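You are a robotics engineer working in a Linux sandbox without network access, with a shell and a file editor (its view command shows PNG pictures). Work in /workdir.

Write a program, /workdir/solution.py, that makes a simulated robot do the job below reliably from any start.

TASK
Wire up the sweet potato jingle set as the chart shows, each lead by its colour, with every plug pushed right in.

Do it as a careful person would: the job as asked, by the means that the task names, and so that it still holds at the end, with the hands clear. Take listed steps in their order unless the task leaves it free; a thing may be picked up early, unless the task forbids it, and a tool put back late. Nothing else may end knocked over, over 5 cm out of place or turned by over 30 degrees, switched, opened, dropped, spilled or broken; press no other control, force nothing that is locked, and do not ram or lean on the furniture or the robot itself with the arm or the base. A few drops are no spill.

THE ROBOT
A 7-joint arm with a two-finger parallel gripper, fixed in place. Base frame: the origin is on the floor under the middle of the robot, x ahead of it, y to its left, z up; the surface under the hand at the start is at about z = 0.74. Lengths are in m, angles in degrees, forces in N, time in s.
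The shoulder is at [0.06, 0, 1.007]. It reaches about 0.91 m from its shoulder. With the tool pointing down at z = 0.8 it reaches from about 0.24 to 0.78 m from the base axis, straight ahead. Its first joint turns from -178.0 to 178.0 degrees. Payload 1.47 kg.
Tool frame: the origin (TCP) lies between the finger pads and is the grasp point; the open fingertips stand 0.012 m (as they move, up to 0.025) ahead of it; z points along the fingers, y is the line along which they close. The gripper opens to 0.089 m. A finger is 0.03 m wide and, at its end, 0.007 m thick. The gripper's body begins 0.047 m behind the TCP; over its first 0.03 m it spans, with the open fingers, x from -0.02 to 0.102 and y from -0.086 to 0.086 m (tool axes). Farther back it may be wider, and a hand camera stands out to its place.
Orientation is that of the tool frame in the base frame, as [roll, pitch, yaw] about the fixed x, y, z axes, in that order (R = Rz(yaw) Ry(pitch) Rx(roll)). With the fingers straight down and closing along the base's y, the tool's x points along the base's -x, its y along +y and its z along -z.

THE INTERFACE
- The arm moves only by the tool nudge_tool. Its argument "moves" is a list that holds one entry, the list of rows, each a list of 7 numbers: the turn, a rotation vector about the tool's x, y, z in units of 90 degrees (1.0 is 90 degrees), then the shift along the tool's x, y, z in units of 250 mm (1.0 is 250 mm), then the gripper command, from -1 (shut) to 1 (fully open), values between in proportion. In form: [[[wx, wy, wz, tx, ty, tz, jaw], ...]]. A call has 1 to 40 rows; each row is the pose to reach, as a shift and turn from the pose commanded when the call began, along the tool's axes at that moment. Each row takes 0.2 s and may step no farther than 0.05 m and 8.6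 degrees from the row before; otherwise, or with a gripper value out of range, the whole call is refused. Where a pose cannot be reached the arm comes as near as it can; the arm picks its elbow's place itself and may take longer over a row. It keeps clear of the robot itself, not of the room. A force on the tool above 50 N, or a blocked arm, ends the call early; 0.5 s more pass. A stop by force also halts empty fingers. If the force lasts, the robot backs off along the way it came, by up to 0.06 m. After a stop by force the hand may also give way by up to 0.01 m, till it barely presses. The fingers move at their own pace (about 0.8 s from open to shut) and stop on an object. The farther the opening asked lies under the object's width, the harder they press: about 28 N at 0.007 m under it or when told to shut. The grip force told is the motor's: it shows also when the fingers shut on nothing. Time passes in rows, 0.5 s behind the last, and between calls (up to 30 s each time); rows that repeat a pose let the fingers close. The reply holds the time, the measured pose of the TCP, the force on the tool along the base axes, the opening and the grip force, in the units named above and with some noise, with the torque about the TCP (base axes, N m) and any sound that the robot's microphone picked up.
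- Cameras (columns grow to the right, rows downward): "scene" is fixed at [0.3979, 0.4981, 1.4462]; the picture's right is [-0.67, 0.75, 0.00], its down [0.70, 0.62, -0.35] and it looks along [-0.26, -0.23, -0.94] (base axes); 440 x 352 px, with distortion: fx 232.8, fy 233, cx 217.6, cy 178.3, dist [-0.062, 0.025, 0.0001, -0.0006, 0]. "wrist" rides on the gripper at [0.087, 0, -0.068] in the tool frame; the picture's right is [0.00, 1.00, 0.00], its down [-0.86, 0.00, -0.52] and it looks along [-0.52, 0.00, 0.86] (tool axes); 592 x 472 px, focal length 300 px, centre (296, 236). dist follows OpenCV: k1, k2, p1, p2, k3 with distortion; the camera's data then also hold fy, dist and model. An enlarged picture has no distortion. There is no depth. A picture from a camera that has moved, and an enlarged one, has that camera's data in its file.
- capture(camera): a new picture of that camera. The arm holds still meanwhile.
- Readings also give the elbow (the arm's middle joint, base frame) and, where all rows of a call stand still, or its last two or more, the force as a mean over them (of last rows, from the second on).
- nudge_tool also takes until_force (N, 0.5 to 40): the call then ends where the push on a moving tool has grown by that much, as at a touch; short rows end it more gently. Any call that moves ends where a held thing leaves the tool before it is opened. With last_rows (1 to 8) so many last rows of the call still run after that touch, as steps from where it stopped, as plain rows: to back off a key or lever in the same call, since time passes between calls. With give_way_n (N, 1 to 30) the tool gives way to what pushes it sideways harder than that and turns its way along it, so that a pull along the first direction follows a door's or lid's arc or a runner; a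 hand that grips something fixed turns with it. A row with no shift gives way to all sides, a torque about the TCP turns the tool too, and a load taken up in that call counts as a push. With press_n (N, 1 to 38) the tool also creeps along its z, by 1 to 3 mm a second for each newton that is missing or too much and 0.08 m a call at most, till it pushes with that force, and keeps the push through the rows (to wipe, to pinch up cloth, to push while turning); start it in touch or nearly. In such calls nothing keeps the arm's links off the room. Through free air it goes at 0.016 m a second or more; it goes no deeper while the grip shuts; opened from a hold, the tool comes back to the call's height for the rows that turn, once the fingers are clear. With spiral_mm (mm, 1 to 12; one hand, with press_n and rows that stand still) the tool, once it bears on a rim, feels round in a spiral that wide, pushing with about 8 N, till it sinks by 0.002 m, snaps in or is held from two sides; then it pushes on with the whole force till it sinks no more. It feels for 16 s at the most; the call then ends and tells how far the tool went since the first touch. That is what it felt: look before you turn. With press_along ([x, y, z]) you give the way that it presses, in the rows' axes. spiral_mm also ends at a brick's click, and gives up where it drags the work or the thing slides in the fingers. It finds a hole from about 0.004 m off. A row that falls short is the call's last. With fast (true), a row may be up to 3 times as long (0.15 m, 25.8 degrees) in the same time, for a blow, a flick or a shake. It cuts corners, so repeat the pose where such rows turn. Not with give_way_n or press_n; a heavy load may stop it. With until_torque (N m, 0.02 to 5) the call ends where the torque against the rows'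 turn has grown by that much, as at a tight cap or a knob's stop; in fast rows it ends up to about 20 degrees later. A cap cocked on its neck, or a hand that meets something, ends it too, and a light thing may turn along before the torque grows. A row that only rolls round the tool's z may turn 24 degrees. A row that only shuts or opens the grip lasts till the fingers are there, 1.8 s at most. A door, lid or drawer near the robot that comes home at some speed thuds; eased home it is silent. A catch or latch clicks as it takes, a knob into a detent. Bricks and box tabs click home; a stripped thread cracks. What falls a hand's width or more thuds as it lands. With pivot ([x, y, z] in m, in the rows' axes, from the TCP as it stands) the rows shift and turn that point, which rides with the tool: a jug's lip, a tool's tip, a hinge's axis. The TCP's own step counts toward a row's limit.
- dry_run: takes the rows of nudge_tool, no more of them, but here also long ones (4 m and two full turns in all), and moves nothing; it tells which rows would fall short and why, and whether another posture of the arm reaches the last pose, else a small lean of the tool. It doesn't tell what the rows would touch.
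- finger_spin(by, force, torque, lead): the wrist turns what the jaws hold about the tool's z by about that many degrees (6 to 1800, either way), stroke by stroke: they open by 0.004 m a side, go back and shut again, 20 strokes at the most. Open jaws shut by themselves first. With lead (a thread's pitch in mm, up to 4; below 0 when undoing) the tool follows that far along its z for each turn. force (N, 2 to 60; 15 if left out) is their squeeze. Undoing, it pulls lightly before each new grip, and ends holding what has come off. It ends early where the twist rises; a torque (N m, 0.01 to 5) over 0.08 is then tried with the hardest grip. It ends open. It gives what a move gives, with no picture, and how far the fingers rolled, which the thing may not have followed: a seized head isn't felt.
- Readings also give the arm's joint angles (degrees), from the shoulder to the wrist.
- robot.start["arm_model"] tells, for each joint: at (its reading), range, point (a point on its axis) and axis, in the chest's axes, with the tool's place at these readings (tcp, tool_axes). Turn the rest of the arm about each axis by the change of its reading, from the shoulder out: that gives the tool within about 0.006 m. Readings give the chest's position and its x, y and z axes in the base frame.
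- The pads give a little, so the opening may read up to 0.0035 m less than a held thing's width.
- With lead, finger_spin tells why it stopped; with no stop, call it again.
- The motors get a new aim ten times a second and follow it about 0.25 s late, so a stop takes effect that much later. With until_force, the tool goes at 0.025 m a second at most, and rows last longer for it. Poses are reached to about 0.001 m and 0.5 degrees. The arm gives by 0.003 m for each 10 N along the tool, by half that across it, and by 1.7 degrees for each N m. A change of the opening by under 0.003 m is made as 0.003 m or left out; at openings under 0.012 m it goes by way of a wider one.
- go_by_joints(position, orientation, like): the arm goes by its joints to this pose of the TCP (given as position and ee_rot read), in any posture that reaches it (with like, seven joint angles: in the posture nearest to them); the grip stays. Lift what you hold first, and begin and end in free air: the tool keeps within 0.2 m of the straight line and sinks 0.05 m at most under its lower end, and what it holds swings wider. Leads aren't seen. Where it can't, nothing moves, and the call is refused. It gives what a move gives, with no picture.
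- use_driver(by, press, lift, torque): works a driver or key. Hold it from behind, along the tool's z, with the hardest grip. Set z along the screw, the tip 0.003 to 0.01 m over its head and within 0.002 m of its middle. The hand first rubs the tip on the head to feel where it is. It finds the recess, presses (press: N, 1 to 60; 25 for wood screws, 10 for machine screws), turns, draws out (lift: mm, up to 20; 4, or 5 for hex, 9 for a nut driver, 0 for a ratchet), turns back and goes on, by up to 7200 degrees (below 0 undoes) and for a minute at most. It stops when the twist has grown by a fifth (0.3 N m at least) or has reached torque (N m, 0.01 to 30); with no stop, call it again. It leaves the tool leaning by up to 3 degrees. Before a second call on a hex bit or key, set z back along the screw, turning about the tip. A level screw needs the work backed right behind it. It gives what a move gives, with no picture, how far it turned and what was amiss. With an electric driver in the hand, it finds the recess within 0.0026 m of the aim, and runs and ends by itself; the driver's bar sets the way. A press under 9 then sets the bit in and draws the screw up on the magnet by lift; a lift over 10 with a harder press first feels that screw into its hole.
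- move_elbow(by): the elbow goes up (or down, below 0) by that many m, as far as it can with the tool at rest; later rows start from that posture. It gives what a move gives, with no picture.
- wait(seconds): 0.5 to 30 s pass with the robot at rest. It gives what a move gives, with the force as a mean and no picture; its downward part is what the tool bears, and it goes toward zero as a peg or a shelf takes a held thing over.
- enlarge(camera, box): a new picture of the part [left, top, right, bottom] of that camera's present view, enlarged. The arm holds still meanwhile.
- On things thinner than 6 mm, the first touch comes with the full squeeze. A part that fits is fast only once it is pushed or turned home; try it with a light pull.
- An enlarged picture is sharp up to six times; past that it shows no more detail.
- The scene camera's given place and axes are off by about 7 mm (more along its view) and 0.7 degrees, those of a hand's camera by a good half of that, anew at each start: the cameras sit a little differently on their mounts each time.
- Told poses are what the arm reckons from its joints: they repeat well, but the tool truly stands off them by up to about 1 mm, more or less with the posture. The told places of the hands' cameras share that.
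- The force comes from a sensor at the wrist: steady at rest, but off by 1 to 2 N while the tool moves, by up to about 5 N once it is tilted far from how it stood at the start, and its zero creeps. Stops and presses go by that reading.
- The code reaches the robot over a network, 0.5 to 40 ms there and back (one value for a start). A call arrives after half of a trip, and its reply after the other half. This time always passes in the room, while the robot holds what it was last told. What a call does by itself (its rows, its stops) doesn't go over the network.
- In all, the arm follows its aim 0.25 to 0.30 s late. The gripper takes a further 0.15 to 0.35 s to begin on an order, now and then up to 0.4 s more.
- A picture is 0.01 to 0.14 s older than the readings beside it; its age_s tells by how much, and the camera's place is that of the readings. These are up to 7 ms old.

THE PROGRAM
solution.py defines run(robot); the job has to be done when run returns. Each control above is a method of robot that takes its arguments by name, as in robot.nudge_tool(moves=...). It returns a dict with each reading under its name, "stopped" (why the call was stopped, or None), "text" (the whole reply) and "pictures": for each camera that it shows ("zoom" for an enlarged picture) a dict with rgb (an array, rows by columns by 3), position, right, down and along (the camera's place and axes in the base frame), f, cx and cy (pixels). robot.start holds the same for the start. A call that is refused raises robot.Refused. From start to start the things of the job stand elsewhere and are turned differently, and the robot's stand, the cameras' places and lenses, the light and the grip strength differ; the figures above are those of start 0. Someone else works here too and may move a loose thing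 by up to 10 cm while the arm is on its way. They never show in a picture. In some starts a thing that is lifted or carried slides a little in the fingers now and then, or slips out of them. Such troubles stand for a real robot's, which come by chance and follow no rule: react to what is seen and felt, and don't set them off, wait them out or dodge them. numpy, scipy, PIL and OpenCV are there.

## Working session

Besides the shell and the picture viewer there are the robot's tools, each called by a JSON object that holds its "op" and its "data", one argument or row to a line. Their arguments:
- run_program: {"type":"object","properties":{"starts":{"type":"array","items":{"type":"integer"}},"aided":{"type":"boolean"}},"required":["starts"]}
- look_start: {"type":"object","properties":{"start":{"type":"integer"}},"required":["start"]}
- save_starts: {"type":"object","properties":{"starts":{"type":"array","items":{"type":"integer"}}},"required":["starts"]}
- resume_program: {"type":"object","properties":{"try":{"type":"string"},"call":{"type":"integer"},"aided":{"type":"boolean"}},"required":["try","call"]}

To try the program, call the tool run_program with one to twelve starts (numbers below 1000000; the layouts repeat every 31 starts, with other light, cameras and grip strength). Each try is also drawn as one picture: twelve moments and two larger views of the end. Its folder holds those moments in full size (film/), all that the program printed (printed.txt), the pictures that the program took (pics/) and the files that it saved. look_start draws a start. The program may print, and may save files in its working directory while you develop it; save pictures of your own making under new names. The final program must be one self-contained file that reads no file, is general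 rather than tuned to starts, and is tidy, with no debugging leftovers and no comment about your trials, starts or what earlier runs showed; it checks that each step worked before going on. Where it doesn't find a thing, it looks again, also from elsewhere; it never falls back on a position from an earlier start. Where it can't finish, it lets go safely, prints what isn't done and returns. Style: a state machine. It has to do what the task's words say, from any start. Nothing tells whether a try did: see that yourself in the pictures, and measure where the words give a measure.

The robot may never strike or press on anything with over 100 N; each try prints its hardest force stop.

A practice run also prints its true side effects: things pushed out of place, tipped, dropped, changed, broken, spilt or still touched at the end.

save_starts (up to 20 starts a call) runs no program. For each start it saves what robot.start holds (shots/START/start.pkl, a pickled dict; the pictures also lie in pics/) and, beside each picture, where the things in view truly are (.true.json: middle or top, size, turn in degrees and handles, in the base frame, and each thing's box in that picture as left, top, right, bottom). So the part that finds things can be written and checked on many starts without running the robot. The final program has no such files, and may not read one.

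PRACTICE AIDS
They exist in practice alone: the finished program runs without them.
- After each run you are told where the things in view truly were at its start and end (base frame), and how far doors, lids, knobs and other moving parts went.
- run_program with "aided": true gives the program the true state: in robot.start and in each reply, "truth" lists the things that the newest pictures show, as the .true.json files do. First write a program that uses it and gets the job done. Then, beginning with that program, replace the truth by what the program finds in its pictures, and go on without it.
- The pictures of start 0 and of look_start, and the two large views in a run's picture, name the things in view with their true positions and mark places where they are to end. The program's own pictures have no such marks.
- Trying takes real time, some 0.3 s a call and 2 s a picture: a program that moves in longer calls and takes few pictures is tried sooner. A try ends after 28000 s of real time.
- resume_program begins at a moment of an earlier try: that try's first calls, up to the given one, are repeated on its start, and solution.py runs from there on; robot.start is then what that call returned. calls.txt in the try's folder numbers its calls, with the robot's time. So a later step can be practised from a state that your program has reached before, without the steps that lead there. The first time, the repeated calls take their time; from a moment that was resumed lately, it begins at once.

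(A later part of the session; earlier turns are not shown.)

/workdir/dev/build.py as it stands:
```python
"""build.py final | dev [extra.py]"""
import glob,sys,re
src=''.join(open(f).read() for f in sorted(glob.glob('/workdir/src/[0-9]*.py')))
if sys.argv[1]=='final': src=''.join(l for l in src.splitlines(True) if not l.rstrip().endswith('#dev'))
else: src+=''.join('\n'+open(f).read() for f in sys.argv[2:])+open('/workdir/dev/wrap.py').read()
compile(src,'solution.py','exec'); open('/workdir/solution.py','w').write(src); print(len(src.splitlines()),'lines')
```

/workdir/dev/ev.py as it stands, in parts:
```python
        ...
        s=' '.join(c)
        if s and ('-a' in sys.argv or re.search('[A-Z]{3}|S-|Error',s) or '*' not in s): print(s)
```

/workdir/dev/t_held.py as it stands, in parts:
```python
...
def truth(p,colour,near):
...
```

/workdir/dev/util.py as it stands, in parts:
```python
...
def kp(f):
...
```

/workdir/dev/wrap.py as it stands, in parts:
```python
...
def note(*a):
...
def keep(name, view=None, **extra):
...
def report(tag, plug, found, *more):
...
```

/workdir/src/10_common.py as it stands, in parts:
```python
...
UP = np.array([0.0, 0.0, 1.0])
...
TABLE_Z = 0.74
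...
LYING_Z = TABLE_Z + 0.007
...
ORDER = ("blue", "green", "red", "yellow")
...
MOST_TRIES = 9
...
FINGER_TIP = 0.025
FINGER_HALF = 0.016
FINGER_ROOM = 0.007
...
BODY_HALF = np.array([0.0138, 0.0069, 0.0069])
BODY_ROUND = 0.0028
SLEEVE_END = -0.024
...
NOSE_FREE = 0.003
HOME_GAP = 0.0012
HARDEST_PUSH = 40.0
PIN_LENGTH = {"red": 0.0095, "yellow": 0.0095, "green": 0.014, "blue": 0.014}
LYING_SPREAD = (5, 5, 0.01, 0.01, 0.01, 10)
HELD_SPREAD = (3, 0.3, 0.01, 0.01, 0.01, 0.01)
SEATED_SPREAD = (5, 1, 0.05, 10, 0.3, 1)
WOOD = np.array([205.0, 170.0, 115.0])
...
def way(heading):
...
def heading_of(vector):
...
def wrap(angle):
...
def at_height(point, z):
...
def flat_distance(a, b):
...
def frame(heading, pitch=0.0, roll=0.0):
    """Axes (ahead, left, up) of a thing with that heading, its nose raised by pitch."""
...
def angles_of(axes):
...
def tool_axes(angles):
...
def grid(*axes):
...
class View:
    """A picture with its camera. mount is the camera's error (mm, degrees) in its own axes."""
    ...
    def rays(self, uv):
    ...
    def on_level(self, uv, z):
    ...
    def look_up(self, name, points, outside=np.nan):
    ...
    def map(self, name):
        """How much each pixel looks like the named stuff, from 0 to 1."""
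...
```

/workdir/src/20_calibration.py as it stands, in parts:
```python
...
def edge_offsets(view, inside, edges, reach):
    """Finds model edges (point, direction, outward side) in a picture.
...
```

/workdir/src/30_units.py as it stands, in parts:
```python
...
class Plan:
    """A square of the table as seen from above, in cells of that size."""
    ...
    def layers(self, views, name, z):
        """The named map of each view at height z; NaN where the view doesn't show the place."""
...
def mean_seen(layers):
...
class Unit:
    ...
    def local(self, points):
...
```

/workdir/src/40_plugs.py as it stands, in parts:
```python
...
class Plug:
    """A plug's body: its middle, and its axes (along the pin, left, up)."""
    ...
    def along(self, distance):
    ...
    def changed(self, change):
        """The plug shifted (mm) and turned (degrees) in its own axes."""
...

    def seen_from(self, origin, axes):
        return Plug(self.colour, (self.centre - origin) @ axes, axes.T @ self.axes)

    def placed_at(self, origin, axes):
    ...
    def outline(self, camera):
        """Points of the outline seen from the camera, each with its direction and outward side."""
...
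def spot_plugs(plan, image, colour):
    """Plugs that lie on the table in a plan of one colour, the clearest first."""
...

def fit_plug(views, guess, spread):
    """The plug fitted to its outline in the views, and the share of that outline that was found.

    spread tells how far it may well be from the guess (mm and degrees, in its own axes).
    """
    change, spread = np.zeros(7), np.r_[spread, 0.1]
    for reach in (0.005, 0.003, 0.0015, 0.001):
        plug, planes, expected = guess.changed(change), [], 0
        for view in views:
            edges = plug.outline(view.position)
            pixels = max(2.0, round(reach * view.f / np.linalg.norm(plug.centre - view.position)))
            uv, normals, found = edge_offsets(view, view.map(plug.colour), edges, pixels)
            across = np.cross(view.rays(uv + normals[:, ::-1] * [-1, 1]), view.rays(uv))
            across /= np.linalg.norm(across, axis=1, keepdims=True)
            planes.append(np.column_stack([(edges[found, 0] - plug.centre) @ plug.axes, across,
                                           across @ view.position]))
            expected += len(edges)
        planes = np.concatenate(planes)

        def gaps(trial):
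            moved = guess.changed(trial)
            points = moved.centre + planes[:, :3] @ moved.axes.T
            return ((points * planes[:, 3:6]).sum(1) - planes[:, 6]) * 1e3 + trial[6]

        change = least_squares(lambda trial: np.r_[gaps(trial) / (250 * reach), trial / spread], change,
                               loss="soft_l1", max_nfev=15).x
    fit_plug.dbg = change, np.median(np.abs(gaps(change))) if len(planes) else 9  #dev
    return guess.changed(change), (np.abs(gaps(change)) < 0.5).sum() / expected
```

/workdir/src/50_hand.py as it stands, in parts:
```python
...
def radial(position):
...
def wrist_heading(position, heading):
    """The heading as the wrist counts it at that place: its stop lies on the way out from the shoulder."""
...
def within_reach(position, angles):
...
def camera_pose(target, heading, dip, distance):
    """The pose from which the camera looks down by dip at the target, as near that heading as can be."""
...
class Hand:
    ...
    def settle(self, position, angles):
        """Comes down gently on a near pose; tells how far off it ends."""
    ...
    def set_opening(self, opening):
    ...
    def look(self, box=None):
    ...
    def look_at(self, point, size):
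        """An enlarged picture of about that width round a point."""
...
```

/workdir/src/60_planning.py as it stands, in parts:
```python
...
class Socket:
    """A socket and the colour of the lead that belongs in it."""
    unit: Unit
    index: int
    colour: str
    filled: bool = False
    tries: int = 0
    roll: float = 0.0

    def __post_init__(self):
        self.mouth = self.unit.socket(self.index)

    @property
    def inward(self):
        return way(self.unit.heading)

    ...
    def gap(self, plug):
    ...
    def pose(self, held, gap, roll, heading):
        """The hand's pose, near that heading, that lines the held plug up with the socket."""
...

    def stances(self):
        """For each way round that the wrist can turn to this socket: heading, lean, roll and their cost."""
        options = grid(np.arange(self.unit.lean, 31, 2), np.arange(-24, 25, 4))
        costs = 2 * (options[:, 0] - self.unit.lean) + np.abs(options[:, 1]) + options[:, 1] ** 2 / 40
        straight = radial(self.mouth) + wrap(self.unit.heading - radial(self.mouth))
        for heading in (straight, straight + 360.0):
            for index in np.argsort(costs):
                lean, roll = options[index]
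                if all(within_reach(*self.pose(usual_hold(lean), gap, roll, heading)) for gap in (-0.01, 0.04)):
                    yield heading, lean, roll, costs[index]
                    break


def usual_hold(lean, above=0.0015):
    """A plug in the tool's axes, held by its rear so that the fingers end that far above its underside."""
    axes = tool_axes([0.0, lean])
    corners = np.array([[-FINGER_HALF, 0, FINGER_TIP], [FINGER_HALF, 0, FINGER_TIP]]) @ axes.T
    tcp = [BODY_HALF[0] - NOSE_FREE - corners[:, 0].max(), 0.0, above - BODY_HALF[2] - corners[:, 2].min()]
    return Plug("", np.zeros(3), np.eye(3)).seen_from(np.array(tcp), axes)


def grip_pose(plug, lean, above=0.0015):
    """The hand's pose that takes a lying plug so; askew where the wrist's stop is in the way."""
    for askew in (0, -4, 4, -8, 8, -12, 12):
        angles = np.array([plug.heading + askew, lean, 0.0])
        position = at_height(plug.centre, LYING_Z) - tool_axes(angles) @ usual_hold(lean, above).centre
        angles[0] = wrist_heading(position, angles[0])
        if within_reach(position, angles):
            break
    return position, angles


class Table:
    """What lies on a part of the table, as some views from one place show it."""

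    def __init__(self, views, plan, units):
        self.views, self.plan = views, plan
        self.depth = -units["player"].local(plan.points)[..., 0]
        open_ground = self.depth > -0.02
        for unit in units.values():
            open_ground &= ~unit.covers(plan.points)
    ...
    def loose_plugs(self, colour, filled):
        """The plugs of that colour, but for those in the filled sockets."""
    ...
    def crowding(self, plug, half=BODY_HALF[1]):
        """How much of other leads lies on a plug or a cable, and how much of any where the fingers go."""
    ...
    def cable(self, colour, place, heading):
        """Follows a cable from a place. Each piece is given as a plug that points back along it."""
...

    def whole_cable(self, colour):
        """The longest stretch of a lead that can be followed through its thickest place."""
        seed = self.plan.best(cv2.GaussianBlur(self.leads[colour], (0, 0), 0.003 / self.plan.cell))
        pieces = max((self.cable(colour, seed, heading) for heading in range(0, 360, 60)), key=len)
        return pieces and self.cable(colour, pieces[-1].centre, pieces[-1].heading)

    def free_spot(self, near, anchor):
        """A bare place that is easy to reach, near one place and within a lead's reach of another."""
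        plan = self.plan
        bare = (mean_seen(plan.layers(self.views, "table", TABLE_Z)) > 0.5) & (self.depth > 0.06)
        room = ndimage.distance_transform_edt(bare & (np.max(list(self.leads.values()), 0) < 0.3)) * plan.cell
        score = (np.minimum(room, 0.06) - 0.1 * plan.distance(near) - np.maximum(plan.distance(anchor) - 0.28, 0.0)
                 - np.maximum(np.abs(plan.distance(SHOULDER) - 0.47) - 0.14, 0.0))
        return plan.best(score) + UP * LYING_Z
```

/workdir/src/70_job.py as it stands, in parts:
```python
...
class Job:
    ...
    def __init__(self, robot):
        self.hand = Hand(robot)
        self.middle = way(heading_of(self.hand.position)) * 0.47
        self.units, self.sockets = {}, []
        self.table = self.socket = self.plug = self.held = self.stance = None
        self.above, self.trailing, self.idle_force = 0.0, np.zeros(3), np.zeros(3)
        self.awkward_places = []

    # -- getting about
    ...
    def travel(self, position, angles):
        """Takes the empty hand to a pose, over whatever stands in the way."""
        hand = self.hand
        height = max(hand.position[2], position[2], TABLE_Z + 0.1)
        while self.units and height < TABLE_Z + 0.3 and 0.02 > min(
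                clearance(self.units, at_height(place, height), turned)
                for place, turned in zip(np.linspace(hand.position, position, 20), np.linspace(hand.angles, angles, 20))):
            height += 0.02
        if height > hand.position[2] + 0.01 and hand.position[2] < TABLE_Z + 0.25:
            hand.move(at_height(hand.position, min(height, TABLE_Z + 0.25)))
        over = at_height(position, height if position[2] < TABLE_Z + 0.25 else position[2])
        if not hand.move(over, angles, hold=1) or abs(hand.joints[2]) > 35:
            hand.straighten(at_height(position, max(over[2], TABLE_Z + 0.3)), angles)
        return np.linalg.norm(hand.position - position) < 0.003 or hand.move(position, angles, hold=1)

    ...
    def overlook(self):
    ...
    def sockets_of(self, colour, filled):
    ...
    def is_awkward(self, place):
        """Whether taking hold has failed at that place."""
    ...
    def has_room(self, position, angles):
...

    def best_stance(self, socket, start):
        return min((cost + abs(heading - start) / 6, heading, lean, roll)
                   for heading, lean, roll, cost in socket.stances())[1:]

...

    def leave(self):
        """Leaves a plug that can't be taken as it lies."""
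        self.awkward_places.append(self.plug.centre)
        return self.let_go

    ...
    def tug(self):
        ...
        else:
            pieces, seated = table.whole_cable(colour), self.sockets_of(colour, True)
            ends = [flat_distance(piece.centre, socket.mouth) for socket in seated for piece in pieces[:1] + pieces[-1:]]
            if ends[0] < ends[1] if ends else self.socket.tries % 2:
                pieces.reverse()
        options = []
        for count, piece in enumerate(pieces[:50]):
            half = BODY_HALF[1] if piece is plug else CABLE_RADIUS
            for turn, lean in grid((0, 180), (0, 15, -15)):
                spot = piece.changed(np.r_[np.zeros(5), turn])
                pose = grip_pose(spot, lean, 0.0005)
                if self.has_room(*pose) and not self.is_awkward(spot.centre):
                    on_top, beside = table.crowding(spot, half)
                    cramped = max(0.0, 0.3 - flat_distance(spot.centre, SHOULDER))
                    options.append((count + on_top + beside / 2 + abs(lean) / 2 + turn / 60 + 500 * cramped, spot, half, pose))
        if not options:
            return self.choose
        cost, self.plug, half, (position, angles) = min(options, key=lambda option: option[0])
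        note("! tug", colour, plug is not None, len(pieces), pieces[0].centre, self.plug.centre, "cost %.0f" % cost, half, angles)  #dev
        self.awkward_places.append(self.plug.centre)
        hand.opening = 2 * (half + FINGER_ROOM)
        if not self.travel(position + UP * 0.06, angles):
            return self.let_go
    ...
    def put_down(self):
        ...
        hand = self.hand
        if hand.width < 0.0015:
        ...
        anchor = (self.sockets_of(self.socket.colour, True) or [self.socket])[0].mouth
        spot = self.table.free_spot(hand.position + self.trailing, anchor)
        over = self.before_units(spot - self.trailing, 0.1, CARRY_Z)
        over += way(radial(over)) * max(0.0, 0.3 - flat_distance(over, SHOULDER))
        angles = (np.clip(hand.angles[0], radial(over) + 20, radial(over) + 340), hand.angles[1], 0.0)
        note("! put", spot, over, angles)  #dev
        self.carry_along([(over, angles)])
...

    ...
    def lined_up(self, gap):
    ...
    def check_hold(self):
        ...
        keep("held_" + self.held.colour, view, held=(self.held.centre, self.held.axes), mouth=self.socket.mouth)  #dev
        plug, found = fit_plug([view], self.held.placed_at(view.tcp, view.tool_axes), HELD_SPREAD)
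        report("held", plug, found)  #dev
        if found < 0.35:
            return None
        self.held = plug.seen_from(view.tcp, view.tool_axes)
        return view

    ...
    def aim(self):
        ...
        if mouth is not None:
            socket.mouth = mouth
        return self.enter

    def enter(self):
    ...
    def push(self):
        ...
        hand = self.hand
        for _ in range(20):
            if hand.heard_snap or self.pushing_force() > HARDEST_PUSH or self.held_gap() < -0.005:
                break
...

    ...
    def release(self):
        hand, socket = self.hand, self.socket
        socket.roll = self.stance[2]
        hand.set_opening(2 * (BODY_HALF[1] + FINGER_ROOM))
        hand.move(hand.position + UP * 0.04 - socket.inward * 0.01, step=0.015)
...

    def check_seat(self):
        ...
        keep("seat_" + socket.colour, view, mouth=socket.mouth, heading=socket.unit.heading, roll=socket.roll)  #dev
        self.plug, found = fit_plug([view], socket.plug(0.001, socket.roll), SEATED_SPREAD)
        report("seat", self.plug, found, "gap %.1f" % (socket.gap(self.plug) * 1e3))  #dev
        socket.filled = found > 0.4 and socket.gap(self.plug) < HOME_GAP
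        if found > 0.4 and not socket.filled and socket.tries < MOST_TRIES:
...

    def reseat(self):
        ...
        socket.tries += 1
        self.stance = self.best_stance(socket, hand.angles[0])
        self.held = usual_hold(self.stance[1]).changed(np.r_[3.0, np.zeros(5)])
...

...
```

View /tmp/m.png

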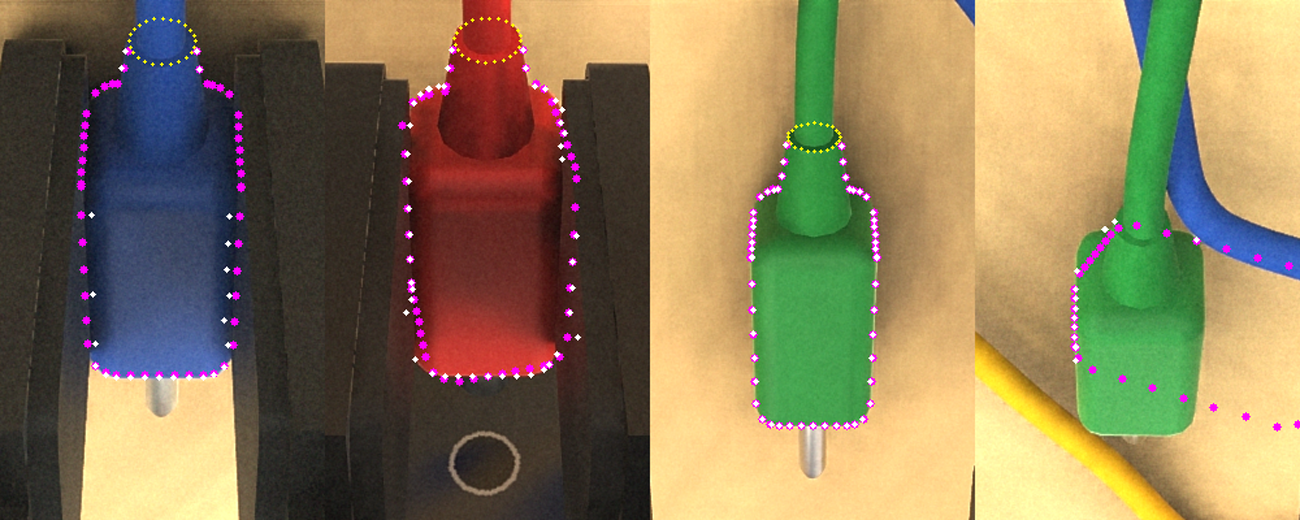

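```bash
cd /workdir && cat >> src/40_plugs.py <<'E'


def fit_lying(view, guess):
    """A plug that rests on the table, flat or tipped or rolled by its cable, and how well it fits."""
    fits = []
    for pitch, roll in ((0, 0), (0, 20), (0, -20), (-8, 0), (8, 0), (-15, 0), (15, 0), (-22, 0), (-30, 0)):
        sine = np.sin(np.radians(pitch))
        end = -sine * (BODY_HALF[0] + PIN_LENGTH[guess.colour] if pitch < 0 else SLEEVE_END) + 0.0015
        axes = frame(guess.heading, pitch, roll)
        height = max(end, np.abs(axes[2]) @ (BODY_HALF - BODY_ROUND) + BODY_ROUND)
        start = Plug(guess.colour, at_height(guess.centre, TABLE_Z + height), axes)
        plug, found = fit_plug(view, start, (5, 5, 0.01, 5, 3 if pitch else 0.01, 10) if fits else FLAT_SPREAD)
        fits.append((found - 0.05 * bool(fits) - 0.002 * abs(pitch), plug, found))
        if fits[0][0] > 0.9:
            break
    return max(fits, key=lambda fit: fit[0])[1:]


def fit_held(view, guess):
    """A plug between the fingers, slid and tipped till its ends match the view, and how well they do."""
    ahead = np.cross(guess.axes[:, 1], view.position - guess.centre)
    ahead /= np.linalg.norm(ahead)
    changes = grid(np.arange(-9, 9.1, 0.25), np.arange(-30, 31, 1.5))
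    axes = guess.axes @ Rotation.from_euler("y", changes[:, 1:], degrees=True).as_matrix()

    def edge(x, asides, z, beyond, outward):
        marks = grid([x], np.r_[asides, np.negative(asides)], [z]) * 1e-3
        points = guess.centre + changes[:, :1, None] * guess.axes[:, 0] * 1e-3 + marks @ axes.transpose(0, 2, 1)
        inner, outer = (np.mean([view.look_up(guess.colour, points + ahead * (beyond + side * step) * 1e-3, 0.0)
                                 for step in (0.2, 0.5, 1.0)], (0, 2)) for side in (-outward, outward))
        return np.maximum(inner - outer, 0.0)

    (length, _, height), radius = (BODY_HALF - BODY_ROUND) * 1e3, BODY_ROUND * 1e3
    nose, rear = edge(length, (1, 3), height, radius, 1), edge(-length, (4.0, 4.5), -height, -radius, -1)
    sleeve = edge(SLEEVE_END * 1e3, np.arange(1.6, 3.2, 0.25), 0.0, -0.9, -2)
    score = nose * (rear / 2 + 2 * sleeve) * (1 - 0.005 * np.abs(changes[:, 1]))
    slide, tip = changes[np.argmax(score)]
    fit_plug.dbg = np.r_[slide, -tip, np.array([nose, rear, sleeve])[:, np.argmax(score)]], 0  #dev
    return guess.changed(np.array([slide, 0, 0, 0, tip, 0])), score.max()
E
python3 - <<'E'
p='/workdir/src/40_plugs.py'; s=open(p).read()
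a=s.index('def fit_plug('); b=s.index('def fit_lying(')
s=s[:a]+'''def fit_plug(view, guess, spread):
    """The plug fitted to its outline in the view, and the share of that outline that was found.

    spread tells how far it may well be from the guess (mm and degrees, in its own axes).
    """
    change, spread = np.zeros(7), np.r_[spread, 0.1]
    for reach in (0.005, 0.003, 0.0015, 0.001):
        plug = guess.changed(change)
        edges = plug.outline(view.position)
        pixels = max(2.0, round(reach * view.f / np.linalg.norm(plug.centre - view.position)))
        uv, normals, found = edge_offsets(view, view.map(plug.colour), edges, pixels)
        across = np.cross(view.rays(uv + normals[:, ::-1] * [-1, 1]), view.rays(uv))
        across /= np.linalg.norm(across, axis=1, keepdims=True)
        marks = (edges[found, 0] - plug.centre) @ plug.axes

        def gaps(trial):
            moved = guess.changed(trial)
            return ((moved.centre + marks @ moved.axes.T - view.position) * across).sum(1) * 1e3 + trial[6]

        change = least_squares(lambda trial: np.r_[gaps(trial) / (250 * reach), trial / spread], change,
                               loss="soft_l1", max_nfev=15).x
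    fit_plug.dbg = change, 0  #dev
    return guess.changed(change), (np.abs(gaps(change)) < 0.5).sum() / len(edges)


'''+s[b:]
open(p,'w').write(s)
p='/workdir/src/10_common.py'; s=open(p).read()
s=s.replace('LYING_SPREAD','FLAT_SPREAD').replace('HELD_SPREAD = (3, 0.3, 0.01, 0.01, 0.01, 0.01)\n','')
open(p,'w').write(s)
E
cat > dev/t_tilt.py <<'E'
__name__='x'; exec(open('/workdir/dev/t_held.py').read())
import time
for kind in sys.argv[2:]:
  R=[]; t0=time.time()
  for f in sorted(glob.glob('/workdir/runs/%s/k*_%s_*.pkl'%(sys.argv[1],kind))):
    p=kp(f); v=View(p,p['mount'],p['gain']); c=p['file'].split('_')[-1]
    if kind=='held':
        g=Plug(c,*p['held']).placed_at(v.tcp,v.tool_axes); pl,q=fit_held(v,g)
    else:
        ctr=v.on_level([296,236],LYING_Z)
        if kind=='hov': g=Plug(c,ctr,frame(heading_of(-v.tool_axes[:,0])))
        else:
            plan=Plan(ctr,.05,.001); g=min(spot_plugs(plan,mean_seen(plan.layers([v],c,LYING_Z)),c),key=lambda a:flat_distance(a.centre,ctr))
        pl,q=fit_lying(v,g)
    t=truth(p,c,pl.centre)
    if t is None: continue
    a=angles_of(pl.axes); e=(pl.along((PIN_LENGTH[c]-.0095)/2)-t['centre'])@frame(a[0])*1e3; dp=a[1]-(t['tilt']-90); R.append([q,*e,dp])
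    if q<(.4 if kind=='held' else .85) or abs(dp)>3 or abs(t['tilt']-90)>3 or abs(e).max()>2.5: print(f[14:-4],'q%.2f'%q,e.round(1),a[1:].round(),'true',t['tilt']-90,fit_plug.dbg[0].round(1) if kind=='held' else '')
  R=np.array(R); print(kind,len(R),np.percentile(R,[5,50,95],axis=0).T.round(2).tolist(),'%.1fs'%((time.time()-t0)/len(R)))
E
python3 dev/t_tilt.py '016_*' held hov top
```

```text
016_start0/k071_held_yellow q1.30 [ 1.4  0.6 -1.3] [-2. -0.] true 2 [-3.2 -1.5  0.6  0.3  1. ]
016_start2/k086_held_blue q0.54 [-4.3 -0.3 -5.5] [-9.  0.] true -25 [-5.5 -9.   0.6  0.   0.5]
016_start2/k087_held_blue q0.53 [ 1.2  0.2 -6.6] [-30.   0.] true -25 [  0.5 -30.    0.6   0.4   0.4]
016_start2/k088_held_blue q0.35 [16.1  0.1 -7.9] [-1.  0.] true -51 [ 7.  -1.5  0.3  0.   0.5]
016_start2/k097_held_blue q1.65 [ 1.7  0.  -0.5] [-5. -0.] true -1 [-4.8 -4.5  0.8  0.4  0.9]
016_start2/k105_held_blue q1.71 [ 2.  -0.1 -1.1] [-3. -0.] true 0 [-4.2 -3.   0.9  0.3  0.9]
016_start2/k113_held_red q1.49 [ 1.5 -1.  -1. ] [-4.  0.] true 1 [-4.8 -4.5  0.8  0.   0.9]
016_start29/k092_held_red q1.06 [-0.4  0.1 -0.2] [-4. -0.] true -4 [-4.  -4.5  0.6  0.9  0.7]
016_start7/k030_held_blue q1.31 [ 3.   0.6 -1.1] [ 2. 12.] true 2 [-3.2  1.5  0.7  0.6  0.8]
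016_start7/k032_held_blue q1.21 [ 3.8  0.5 -1.4] [ 0. 12.] true 2 [-4.  -0.   0.6  0.3  0.9]
016_start7/k034_held_blue q1.38 [ 3.7  0.2 -1. ] [-1. 12.] true 2 [-4.  -1.5  0.7  0.2  0.9]
016_start7/k044_held_blue q1.08 [ 3.3  0.3 -0.9] [-1. 12.] true 2 [-4.2 -1.5  0.5  0.4  0.9]
016_start7/k060_held_green q1.25 [-1.8  0.1  0.3] [12.  0.] true 0 [-2.8 12.   1.   0.3  0.6]
016_start7/k076_held_yellow q1.40 [ 1.7 -0.2 -0.8] [-6.  8.] true -6 [-3.8 -6.   0.9  0.9  0.6]
016_start7/k078_held_yellow q1.44 [ 1.1 -0.2 -0.6] [-4.  8.] true -6 [-4.2 -4.5  0.9  0.8  0.6]
016_start7/k080_held_yellow q1.44 [ 1.9 -0.2 -1.5] [-4.  8.] true -4 [-3.  -4.5  0.9  0.9  0.6]
016_start7/k082_held_yellow q1.57 [ 1.1 -0.1 -0.3] [-3.  8.] true -4 [-4.  -3.   0.9  0.8  0.7]
016_start7/k084_held_yellow q1.63 [ 1.8  0.4 -1.2] [-4.  8.] true -5 [-4.8 -4.5  0.9  0.9  0.7]
016_start7/k086_held_yellow q1.36 [ 1.6  0.3 -0.9] [-4.  8.] true -5 [-3.2 -4.5  0.9  0.9  0.6]
016_start7/k088_held_yellow q1.46 [ 1.4  0.7 -1.2] [-3.  8.] true -5 [-4.5 -3.   0.9  0.6  0.7]
016_start7/k090_held_yellow q1.08 [ 3.3  0.5 -2.5] [-6.  8.] true -8 [-3.2 -6.   0.8  1.   0.4]
016_start7/k102_held_green q1.06 [ 4.7  0.6 -3.4] [-15.   0.] true -18 [  5.2 -15.    0.9   0.8   0.4]
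016_start7/k103_held_green q0.86 [ 4.9  0.6 -3.9] [-14.   0.] true -18 [  3.  -13.5   1.    0.    0.5]
016_start7/k104_held_green q1.05 [ 5.7 -0.1 -5.3] [-30.  -0.] true -39 [ -8.2 -30.    0.9   0.    0.7]
016_start7/k121_held_yellow q0.38 [ 4.3  0.4 -1.6] [ 5. -0.] true 0 [-2.5  4.5  0.3  0.8  0.3]
held 132 [[0.82, 1.24, 1.71], [-0.81, 0.25, 3.49], [-0.52, 0.09, 0.8], [-2.25, -0.16, 0.22], [-3.07, -0.07, 2.96]] 0.1s
016_start2/k049_hov_blue q0.81 [ 0.1  0.8 -0.7] [ 0. 14.] true 0 
016_start2/k071_hov_blue q0.79 [ 3.4 -0.1 -5.2] [-27.  17.] true -29 
016_start2/k085_hov_blue q1.00 [ 4.  -0.1 -5.4] [-23.   6.] true -25 
016_start7/k101_hov_green q1.00 [ 3.5  0.5 -3.9] [-22.  -1.] true -23 
016_start7/k109_hov_green q0.91 [ 4.2 -0.1 -5.4] [-21.  18.] true -23 
hov 58 [[0.89, 1.0, 1.0], [-0.76, -0.08, 3.38], [-0.48, -0.03, 0.73], [-4.14, -0.1, -0.1], [-0.0, -0.0, 1.51]] 0.1s
016_start2/k070_top_blue q1.00 [-0.2  0.3 -6.4] [-23.  17.] true -29 
016_start2/k084_top_blue q1.00 [-0.6  0.3 -3.2] [14. -2.] true -25 
016_start7/k094_top_green q1.00 [-0.2  0.4 -4. ] [-11.  28.] true -14 
016_start7/k100_top_green q1.00 [-0.1 -0.1 -3. ] [-14.  -2.] true -23 
016_start7/k108_top_green q0.95 [ 0.5  0.1 -4.3] [ 11. -12.] true -23 
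top 62 [[0.95, 1.0, 1.0], [-0.73, 0.12, 0.73], [-1.3, -0.02, 1.04], [-3.18, -0.1, -0.1], [-0.0, -0.0, 6.23]] 0.4s
```

```bash
cd /workdir && python3 - <<'E'
p='src/40_plugs.py'; s=open(p).read()
a=s.index('def fit_lying('); b=s.index('def fit_held(')
s=s[:a]+'''def fit_lying(view, guess):
    """A plug that rests on the table, flat or tipped or rolled by its cable, and how well it fits."""
    level = Plug(guess.colour, guess.centre, frame(guess.heading))
    flat, fits = fit_plug(view, level.resting(), FLAT_SPREAD), []
    if flat[1] > 0.9:
        return flat
    for roll, tip in grid((-15, 15), (-10, 5, 20)):
        plug, _ = fit_plug(view, level.changed(np.array([0, 0, 0, roll, tip, 0])).resting(), TIPPED_SPREAD)
        fits.append(fit_plug(view, plug.resting(), TIPPED_SPREAD))
    tipped = max(fits, key=lambda fit: fit[1])
    return tipped if tipped[1] > flat[1] + 0.1 else flat


'''+s[b:]
s=s.replace('''(1 - 0.005 * np.abs(changes[:, 1]))''','''np.where(changes[:, 1] == 0, 1.0, 0.7)''')
s=s.replace('''    def seen_from(self''','''    def turned_round(self):
        return Plug(self.colour, self.centre, self.axes * [-1, -1, 1])

    def resting(self):
        """The plug at the height at which it touches the table."""
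        body = np.abs(self.axes[2]) @ (BODY_HALF - BODY_ROUND) + BODY_ROUND
        ends = 0.0015 - self.axes[2, 0] * np.array([BODY_HALF[0] + PIN_LENGTH[self.colour], SLEEVE_END - 0.01])
        return Plug(self.colour, at_height(self.centre, TABLE_Z + max(body, *ends)), self.axes)

    def seen_from(self''')
open(p,'w').write(s)
p='src/10_common.py'; s=open(p).read()
s=s.replace('SEATED_SPREAD','TIPPED_SPREAD = (5, 5, 0.01, 10, 8, 10)\nSEATED_SPREAD')
s=s.replace('HOME_GAP = 0.0012\nHARDEST_PUSH = 40.0\n','HARDEST_PUSH = 38.0\n')
open(p,'w').write(s)
E
python3 dev/t_tilt.py '016_*' hov top; python3 dev/t_tilt.py '016_*' held | grep -E 'k060|k10[234]|k08[678]_held_b|^held'
```

```text
016_start2/k049_hov_blue q0.87 [-0.8  0.9  0.7] [-3. 15.] true 0 
016_start2/k067_hov_yellow q0.83 [-0.4 -0.4 -0.1] [0. 0.] true 0 
016_start2/k071_hov_blue q0.85 [ 2.8 -0.  -4.4] [-30.  16.] true -29 
016_start2/k085_hov_blue q1.00 [-1.9 -0.1  2.5] [-27.   5.] true -25 
016_start7/k101_hov_green q1.00 [-0.6  0.2  1. ] [-24.  -2.] true -23 
016_start7/k109_hov_green q0.91 [ 1.   0.2 -1.5] [-22.  17.] true -23 
hov 58 [[0.87, 1.0, 1.0], [-0.88, -0.11, 0.98], [-0.48, -0.01, 0.73], [-0.31, -0.1, 0.72], [-0.76, -0.0, 0.0]] 0.1s
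016_start1/k073_top_green q1.00 [ 0.3 -0.2  0.6] [ 10. -40.] true 0 
016_start2/k070_top_blue q1.00 [-0.8  0.3  4. ] [ 31. -19.] true -29 
016_start2/k084_top_blue q1.00 [-0.7  0.5 -2.7] [-19.   5.] true -25 
016_start2/k091_top_blue q1.00 [-0.7  0.7  0.4] [  5. -23.] true 0 
016_start29/k049_top_red q1.00 [-0.2  0.8 -0.7] [  4. -32.] true 0 
016_start7/k094_top_green q1.00 [-0.6  0.5  0.3] [ 19. -35.] true -14 
016_start7/k100_top_green q1.00 [-0.1  0.1  1.1] [16. -2.] true -23 
016_start7/k108_top_green q0.77 [ 0.6  0.1 -6.1] [ 0. -0.] true -23 
top 62 [[0.95, 1.0, 1.0], [-0.76, 0.12, 0.73], [-1.3, 0.02, 1.04], [-0.69, -0.1, 0.37], [-0.0, -0.0, 22.34]] 0.4s
016_start2/k086_held_blue q0.40 [-4.3 -0.3 -5.5] [-9.  0.] true -25 [-5.5 -9.   0.6  0.   0.5]
016_start2/k087_held_blue q0.43 [ 1.2  0.2 -6.6] [-30.   0.] true -25 [  0.5 -30.    0.6   0.4   0.4]
016_start2/k088_held_blue q0.34 [16.4  0.1 -7.8] [0. 0.] true -51 [ 7.2 -0.   0.3  0.   0.6]
016_start7/k060_held_green q0.93 [-1.8  0.1  0.3] [12.  0.] true 0 [-2.8 12.   1.   0.3  0.6]
016_start7/k102_held_green q0.80 [ 4.7  0.6 -3.4] [-15.   0.] true -18 [  5.2 -15.    0.9   0.8   0.4]
016_start7/k103_held_green q0.65 [ 4.9  0.6 -3.9] [-14.   0.] true -18 [  3.  -13.5   1.    0.    0.5]
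016_start7/k104_held_green q0.87 [ 5.7 -0.1 -5.3] [-30.  -0.] true -39 [ -8.2 -30.    0.9   0.    0.7]
held 132 [[0.75, 1.14, 1.68], [-0.71, 0.24, 3.38], [-0.52, 0.09, 0.8], [-2.25, -0.16, 0.24], [-2.22, -0.03, 3.71]] 0.1s
```

```bash
cd /workdir && python3 dev/t_held.py 016_start7/k060 016_start7/k059 016_start7/k121 >/dev/null
```

```text
(no output)
```

View /tmp/m.png

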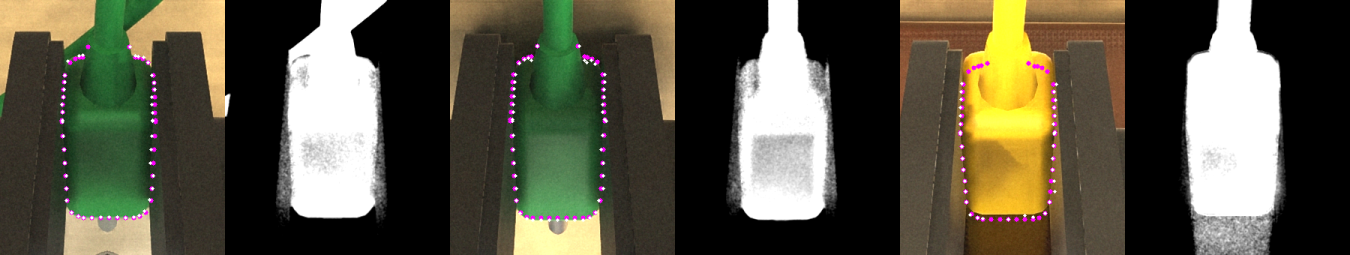

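```bash
cd /workdir && python3 - <<'E'
p='src/40_plugs.py'; s=open(p).read()
s=s.replace('''    score = nose * (rear / 2 + 2 * sleeve) * np.where(changes[:, 1] == 0, 1.0, 0.7)
''','''    unchanged = (changes[:, 1] == 0) * np.where(np.abs(changes[:, 0]) < 1.6, 0.8, 0.3)
    score = nose * (rear / 2 + 2 * sleeve + unchanged)
''')
open(p,'w').write(s)

p='src/60_planning.py'; s=open(p).read()
a=s.index('def grip_pose('); b=s.index('class Table')
s=s[:a]+'''def grip_pose(plug, lean, above=0.0015):
    """The hand's pose that takes a lying plug so; askew where the wrist's stop is in the way."""
    heading, pitch, _ = angles_of(plug.axes)
    for askew in (0, -4, 4, -8, 8, -12, 12):
        angles = np.array([heading + askew, lean + pitch, 0.0])
        position = plug.centre - tool_axes(angles) @ usual_hold(lean, above).centre
        position[2] = max(position[2], TABLE_Z + above + finger_drop(angles))
        angles[0] = wrist_heading(position, angles[0])
        if within_reach(position, angles):
            break
    return position, angles


def finger_drop(angles):
    """How far the fingers reach down from the TCP."""
    return np.abs(tool_axes(angles)[2]) @ [FINGER_HALF, FINGER_HALF, FINGER_TIP]


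'''+s[b:]
s=s.replace('''    tries: int = 0
    roll''','''    snapped: bool = False
    tries: int = 0
    roll''')
s=s.replace("np.minimum(room, 0.06)","np.minimum(room, 0.045)")
s=s.replace('''    def whole_cable(''','''    def is_left_end(self, plug, plugs):
        """Whether the lead's other end lies to the plug's right."""
        rest = ([other for other in plugs if other is not plug]
                or [plug] + self.cable(plug.colour, plug.along(-0.03), plug.heading + 180))
        return (plug.centre - rest[-1].centre) @ way(plug.heading + 90) > 0

    def whole_cable(''')
open(p,'w').write(s)

p='src/70_job.py'; s=open(p).read()
s=s.replace('''        self.awkward_places = []
''','''        self.awkward_places, self.backward = [], False
''')
a=s.index('    def best_stance('); b=s.index('    def leave(')
s=s[:a]+'''    def stance_for(self, socket, plug):
        """The stance that the hand reaches from its grip without twisting the lead, if there is one."""
        sense = sum(np.sign((other.mouth - socket.mouth) @ way(socket.unit.heading + 90))
                    for other in self.sockets_of(socket.colour, True))
        start = grip_pose(plug, socket.unit.lean)[1][0]
        heading = start + wrap(socket.unit.heading - start - 30 * sense) + 30 * sense
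        return next((stance for stance in socket.stances() if abs(stance[0] - heading) < 1), None)

    def grip_for(self, plug, stance, above=0.0015):
        """The grip that leads to the stance. With no stance it is from the front, to turn the plug first."""
        return grip_pose(plug, stance[1], above) if stance else grip_pose(plug.turned_round(), 0.0, above)

    def options(self, colour):
        """Ways to go on with one lead: their cost, socket, plug and first state."""
        empty = sorted(self.sockets_of(colour, False), key=lambda socket: self.units["player"].local(socket.mouth)[1])
        plugs = self.table.loose_plugs(colour, self.sockets_of(colour, True))
        for socket in empty:
            yield 50, socket, None, self.tug
        for plug in plugs:
            socket = empty[-1] if self.table.is_left_end(plug, plugs) else empty[0]
            stance = self.stance_for(socket, plug)
            on_top, beside = self.table.crowding(plug)
            free = on_top < 60 and not self.is_awkward(plug.centre) and self.has_room(*self.grip_for(plug, stance))
            effort = min(on_top / 2, 10) + min(beside / 15, 8) + 5 * flat_distance(plug.centre, socket.mouth)
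            note("option", colour, socket.unit.name, plug.centre, round(plug.heading), "s%.2f" % plug.score, on_top, beside, free, stance, "effort %.1f" % effort)  #dev
            yield effort + 25 * (not free), socket, plug, self.inspect if free else self.tug

    def choose(self):
        colours = {socket.colour for socket in self.sockets if not socket.filled and socket.tries < MOST_TRIES}
        if not colours:
            return self.review
        self.overlook()
        player = self.units["player"]
        views = [self.hand.look(box) for box in ((0, 20, 320, 276), (272, 20, 592, 276))]
        for view in views: keep("t", view, units={k: (u.face, u.heading) for k, u in self.units.items()})  #dev
        self.table = Table(views, Plan(player.face - way(player.heading) * 0.17, 0.48, 0.0015), self.units)
        options = [(cost + ORDER.index(colour) + 5 * len(self.sockets_of(colour, False)) + 2 * socket.tries
                    - 6 * (socket is self.socket), socket, plug, state)
                   for colour in colours for cost, socket, plug, state in self.options(colour)
                   if socket.tries < MOST_TRIES]
        _, self.socket, self.plug, state = min(options, key=lambda option: option[0])
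        self.socket.tries += 1
        self.trailing, self.backward = np.zeros(3), False
        return state

    def inspect(self):
        hand, guess = self.hand, self.plug
        self.travel(*camera_pose(guess.centre, radial(guess.centre) + 180, 88, 0.3))
        view = hand.look_at(guess.centre, 0.16)
        keep("top_" + guess.colour, view)  #dev
        near = Table([view], Plan(guess.centre, 0.08, 0.001), self.units)
        plugs = near.loose_plugs(guess.colour, self.sockets_of(guess.colour, True))
        if not plugs:
            return self.leave
        plug, found = fit_lying(view, min(plugs, key=lambda plug: flat_distance(plug.centre, guess.centre)))
        on_top, beside = near.crowding(plug)
        report("top", plug, found, on_top, beside)  #dev
        if found < 0.55 or on_top > 20 or flat_distance(plug.centre, guess.centre) > 0.012:
            return self.leave
        self.plug, self.above = Plug(plug.colour, plug.centre, frame(plug.heading)), 0.005 if beside > 5 else 0.0015
        self.stance = self.stance_for(self.socket, self.plug)
        note("stance", self.socket.unit.name, self.stance)  #dev
        return self.grasp

    def grasp(self):
        hand = self.hand
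        position, angles = self.grip_for(self.plug, self.stance, self.above)
        hand.opening = 2 * (BODY_HALF[1] + FINGER_ROOM)
        if not (self.has_room(position, angles) and self.travel(position + UP * 0.045, angles)):
            return self.leave
        view = hand.look_at(self.plug.centre, 0.09)
        keep("hov_" + self.plug.colour, view)  #dev
        plug, found = fit_lying(view, self.plug)
        report("hover", plug, found)  #dev
        plug.axes = frame(self.plug.heading, angles_of(plug.axes)[1])
        position, angles = self.grip_for(plug, self.stance, self.above)
        if (found < 0.6 or flat_distance(plug.centre, self.plug.centre) > 0.005 or abs(angles[0] - hand.angles[0]) > 30
                or not self.has_room(position, angles) or hand.settle(position, angles) + self.above > 0.008):
            return self.leave
        hand.set_opening(0.0)
        if abs(hand.width - 2 * BODY_HALF[1]) > 0.0018:
            return self.leave
        if not self.stance:
            self.backward = True
            note("!! turn")  #dev
            return self.put_down
        centre = plug.seen_from(hand.position, hand.axes).centre * [1, 0, 1]
        self.held = Plug(plug.colour, centre, usual_hold(self.stance[1]).axes)
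        return self.carry

'''+s[b:]
s=s.replace('''            for turn, lean in grid((0, 180), (0, 15, -15)):
                spot = piece.changed(np.r_[np.zeros(5), turn])
''','''            for turn, lean in grid((0, 1), (0, 15, -15)):
                spot = piece.turned_round() if turn else piece
''').replace("turn / 60","3 * turn")
s=s.replace('''        spot = self.table.free_spot(hand.position + self.trailing, anchor)
''','''        near = self.socket.mouth - self.socket.inward * 0.12 if self.backward else hand.position + self.trailing
        spot = self.table.free_spot(near, anchor)
''')
s=s.replace('''        angles = (np.clip(hand.angles[0], radial(over) + 20, radial(over) + 340), hand.angles[1], 0.0)
''','''        heading = hand.angles[0]
        if self.backward:
            heading = radial(over) + (215 if next(self.socket.stances())[0] < radial(over) + 180 else 145)
        angles = (np.clip(heading, radial(over) + 20, radial(over) + 340), hand.angles[1], 0.0)
''')
s=s.replace('''fit_plug([view], self.held.placed_at(view.tcp, view.tool_axes), HELD_SPREAD)''','''fit_held(view, self.held.placed_at(view.tcp, view.tool_axes))''')
s=s.replace('''        if found < 0.35:
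            return None
''','''        if found < 0.4 or hand.width < 0.01:
            return None
''')
s=s.replace('''            socket.mouth = mouth
        return self.enter
''','''            socket.mouth = mouth
        return self.enter if self.has_room(*self.lined_up(0.007)) else self.put_down
''')
s=s.replace('''        socket.roll = self.stance[2]
''','''        socket.roll, socket.snapped = self.stance[2], hand.heard_snap
''')
s=s.replace("fit_plug([view], socket.plug(0.001","fit_plug(view, socket.plug(0.001")
s=s.replace("socket.gap(self.plug) < HOME_GAP","socket.gap(self.plug) < (0.003 if socket.snapped else 0.001)")
s=s.replace('''self.best_stance(socket, hand.angles[0])''','''min(socket.stances(), key=lambda stance: abs(stance[0] - hand.angles[0]))''')
s=s.replace("for _ in range(20):\n            if hand.heard_snap","for _ in range(14):\n            if hand.heard_snap")
open(p,'w').write(s)

p='src/60_planning.py'; s=open(p).read()
a=s.index('    def stances('); b=s.index('def usual_hold')
s=s[:a]+'''    def find_stances(self):
        """Heading, lean and roll for each way round that the wrist can turn to this socket, the easiest first."""
        options = grid(np.arange(self.unit.lean, 35, 2), np.arange(-28, 29, 4))
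        costs = 2 * options[:, 0] + np.abs(options[:, 1]) + options[:, 1] ** 2 / 40
        straight, stances = radial(self.mouth) + wrap(self.unit.heading - radial(self.mouth)), {}
        for lean, roll in options[np.argsort(costs)]:
            for heading in {straight, straight + 360.0} - set(stances):
                if (not stances or abs(roll) <= 20) and all(
                        within_reach(*self.pose(usual_hold(lean), gap, roll, heading)) for gap in (-0.01, 0.04)):
                    stances[heading] = heading, lean, roll
        return list(stances.values())


'''+s[b:]
s=s.replace('''        self.mouth = self.unit.socket(self.index)
''','''        self.mouth = self.unit.socket(self.index)
        self.stances = self.find_stances()
        if not self.stances:
            self.tries = MOST_TRIES
''')
open(p,'w').write(s)
p='src/70_job.py'; s=open(p).read()
s=s.replace("next(self.socket.stances())[0]","self.socket.stances[0][0]").replace("socket.stances()","socket.stances")
open(p,'w').write(s)
E
sed -i 's/if s and (/s=s.replace("turn PUT_DOWN","turn*")\n        if s and (/' dev/ev.py; grep -n 'REACH\|#27[4-9]\|#28[0-2]' runs/016_start29/log.txt | cut -c1-250; grep -B1 -A1 '! tug red' runs/016_start29/log.txt | cut -c1-200; python3 dev/build.py dev
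```

```text
434:  #274 t511/668 0.2880 0.2908 1.1610 a -135 -23 0 F 1 -1 -0 w88.8 q 47 -38 5 126 0 69 7 
442:  #277 t523/682 0.1313 0.5999 1.1613 a -13 2 4 F -0 -0 0 w18.2 q 79 42 20 25 -17 111 -80  out of reach, approached as far as the arm can: row 18 (row 18: the arm is stretched; short by 0.018 m and 6.0 degrees)
443:  #278 t524/683 0.1315 0.5998 1.1614 a -13 2 4 F -1 -0 0 w18.2 q 79 42 20 25 -17 111 -80 
444:  #280 t525/684 0.1318 0.5983 1.1607 a -27 1 4 F -1 -0 -0 w18.2 q 80 44 18 20 -16 114 -67  out of reach, approached as far as the arm can: row 3 (row 3: the arm is stretched; short by 0.002 m and 7.0 degrees)
445:  #281 t528/685 0.0968 0.6699 0.8246 a 15 -0 0 F -1 0 0 w18.2 q 70 52 28 68 -24 66 -97 
== tug
! tug red True 100 [0.1462 0.6808 0.747 ] [0.102  0.6726 0.747 ] cost 1 0.002 [375.   0.   0.]
  #277 t523/682 0.1313 0.5999 1.1613 a -13 2 4 F -0 -0 0 w18.2 q 79 42 20 25 -17 111 -80  out of reach, approached as far as the arm can: row 18 (row 18: the arm is stretched; short by 0.018 m and 6.0
1456 lines
```

```bash
cd /workdir && python3 - <<'E'
p='src/70_job.py'; s=open(p).read()
s=s.replace("height = max(hand.position[2], position[2], TABLE_Z + 0.1)","height = max(position[2], TABLE_Z + 0.13)")
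open(p,'w').write(s)
E
python3 dev/build.py dev
```

```text
1456 lines
```

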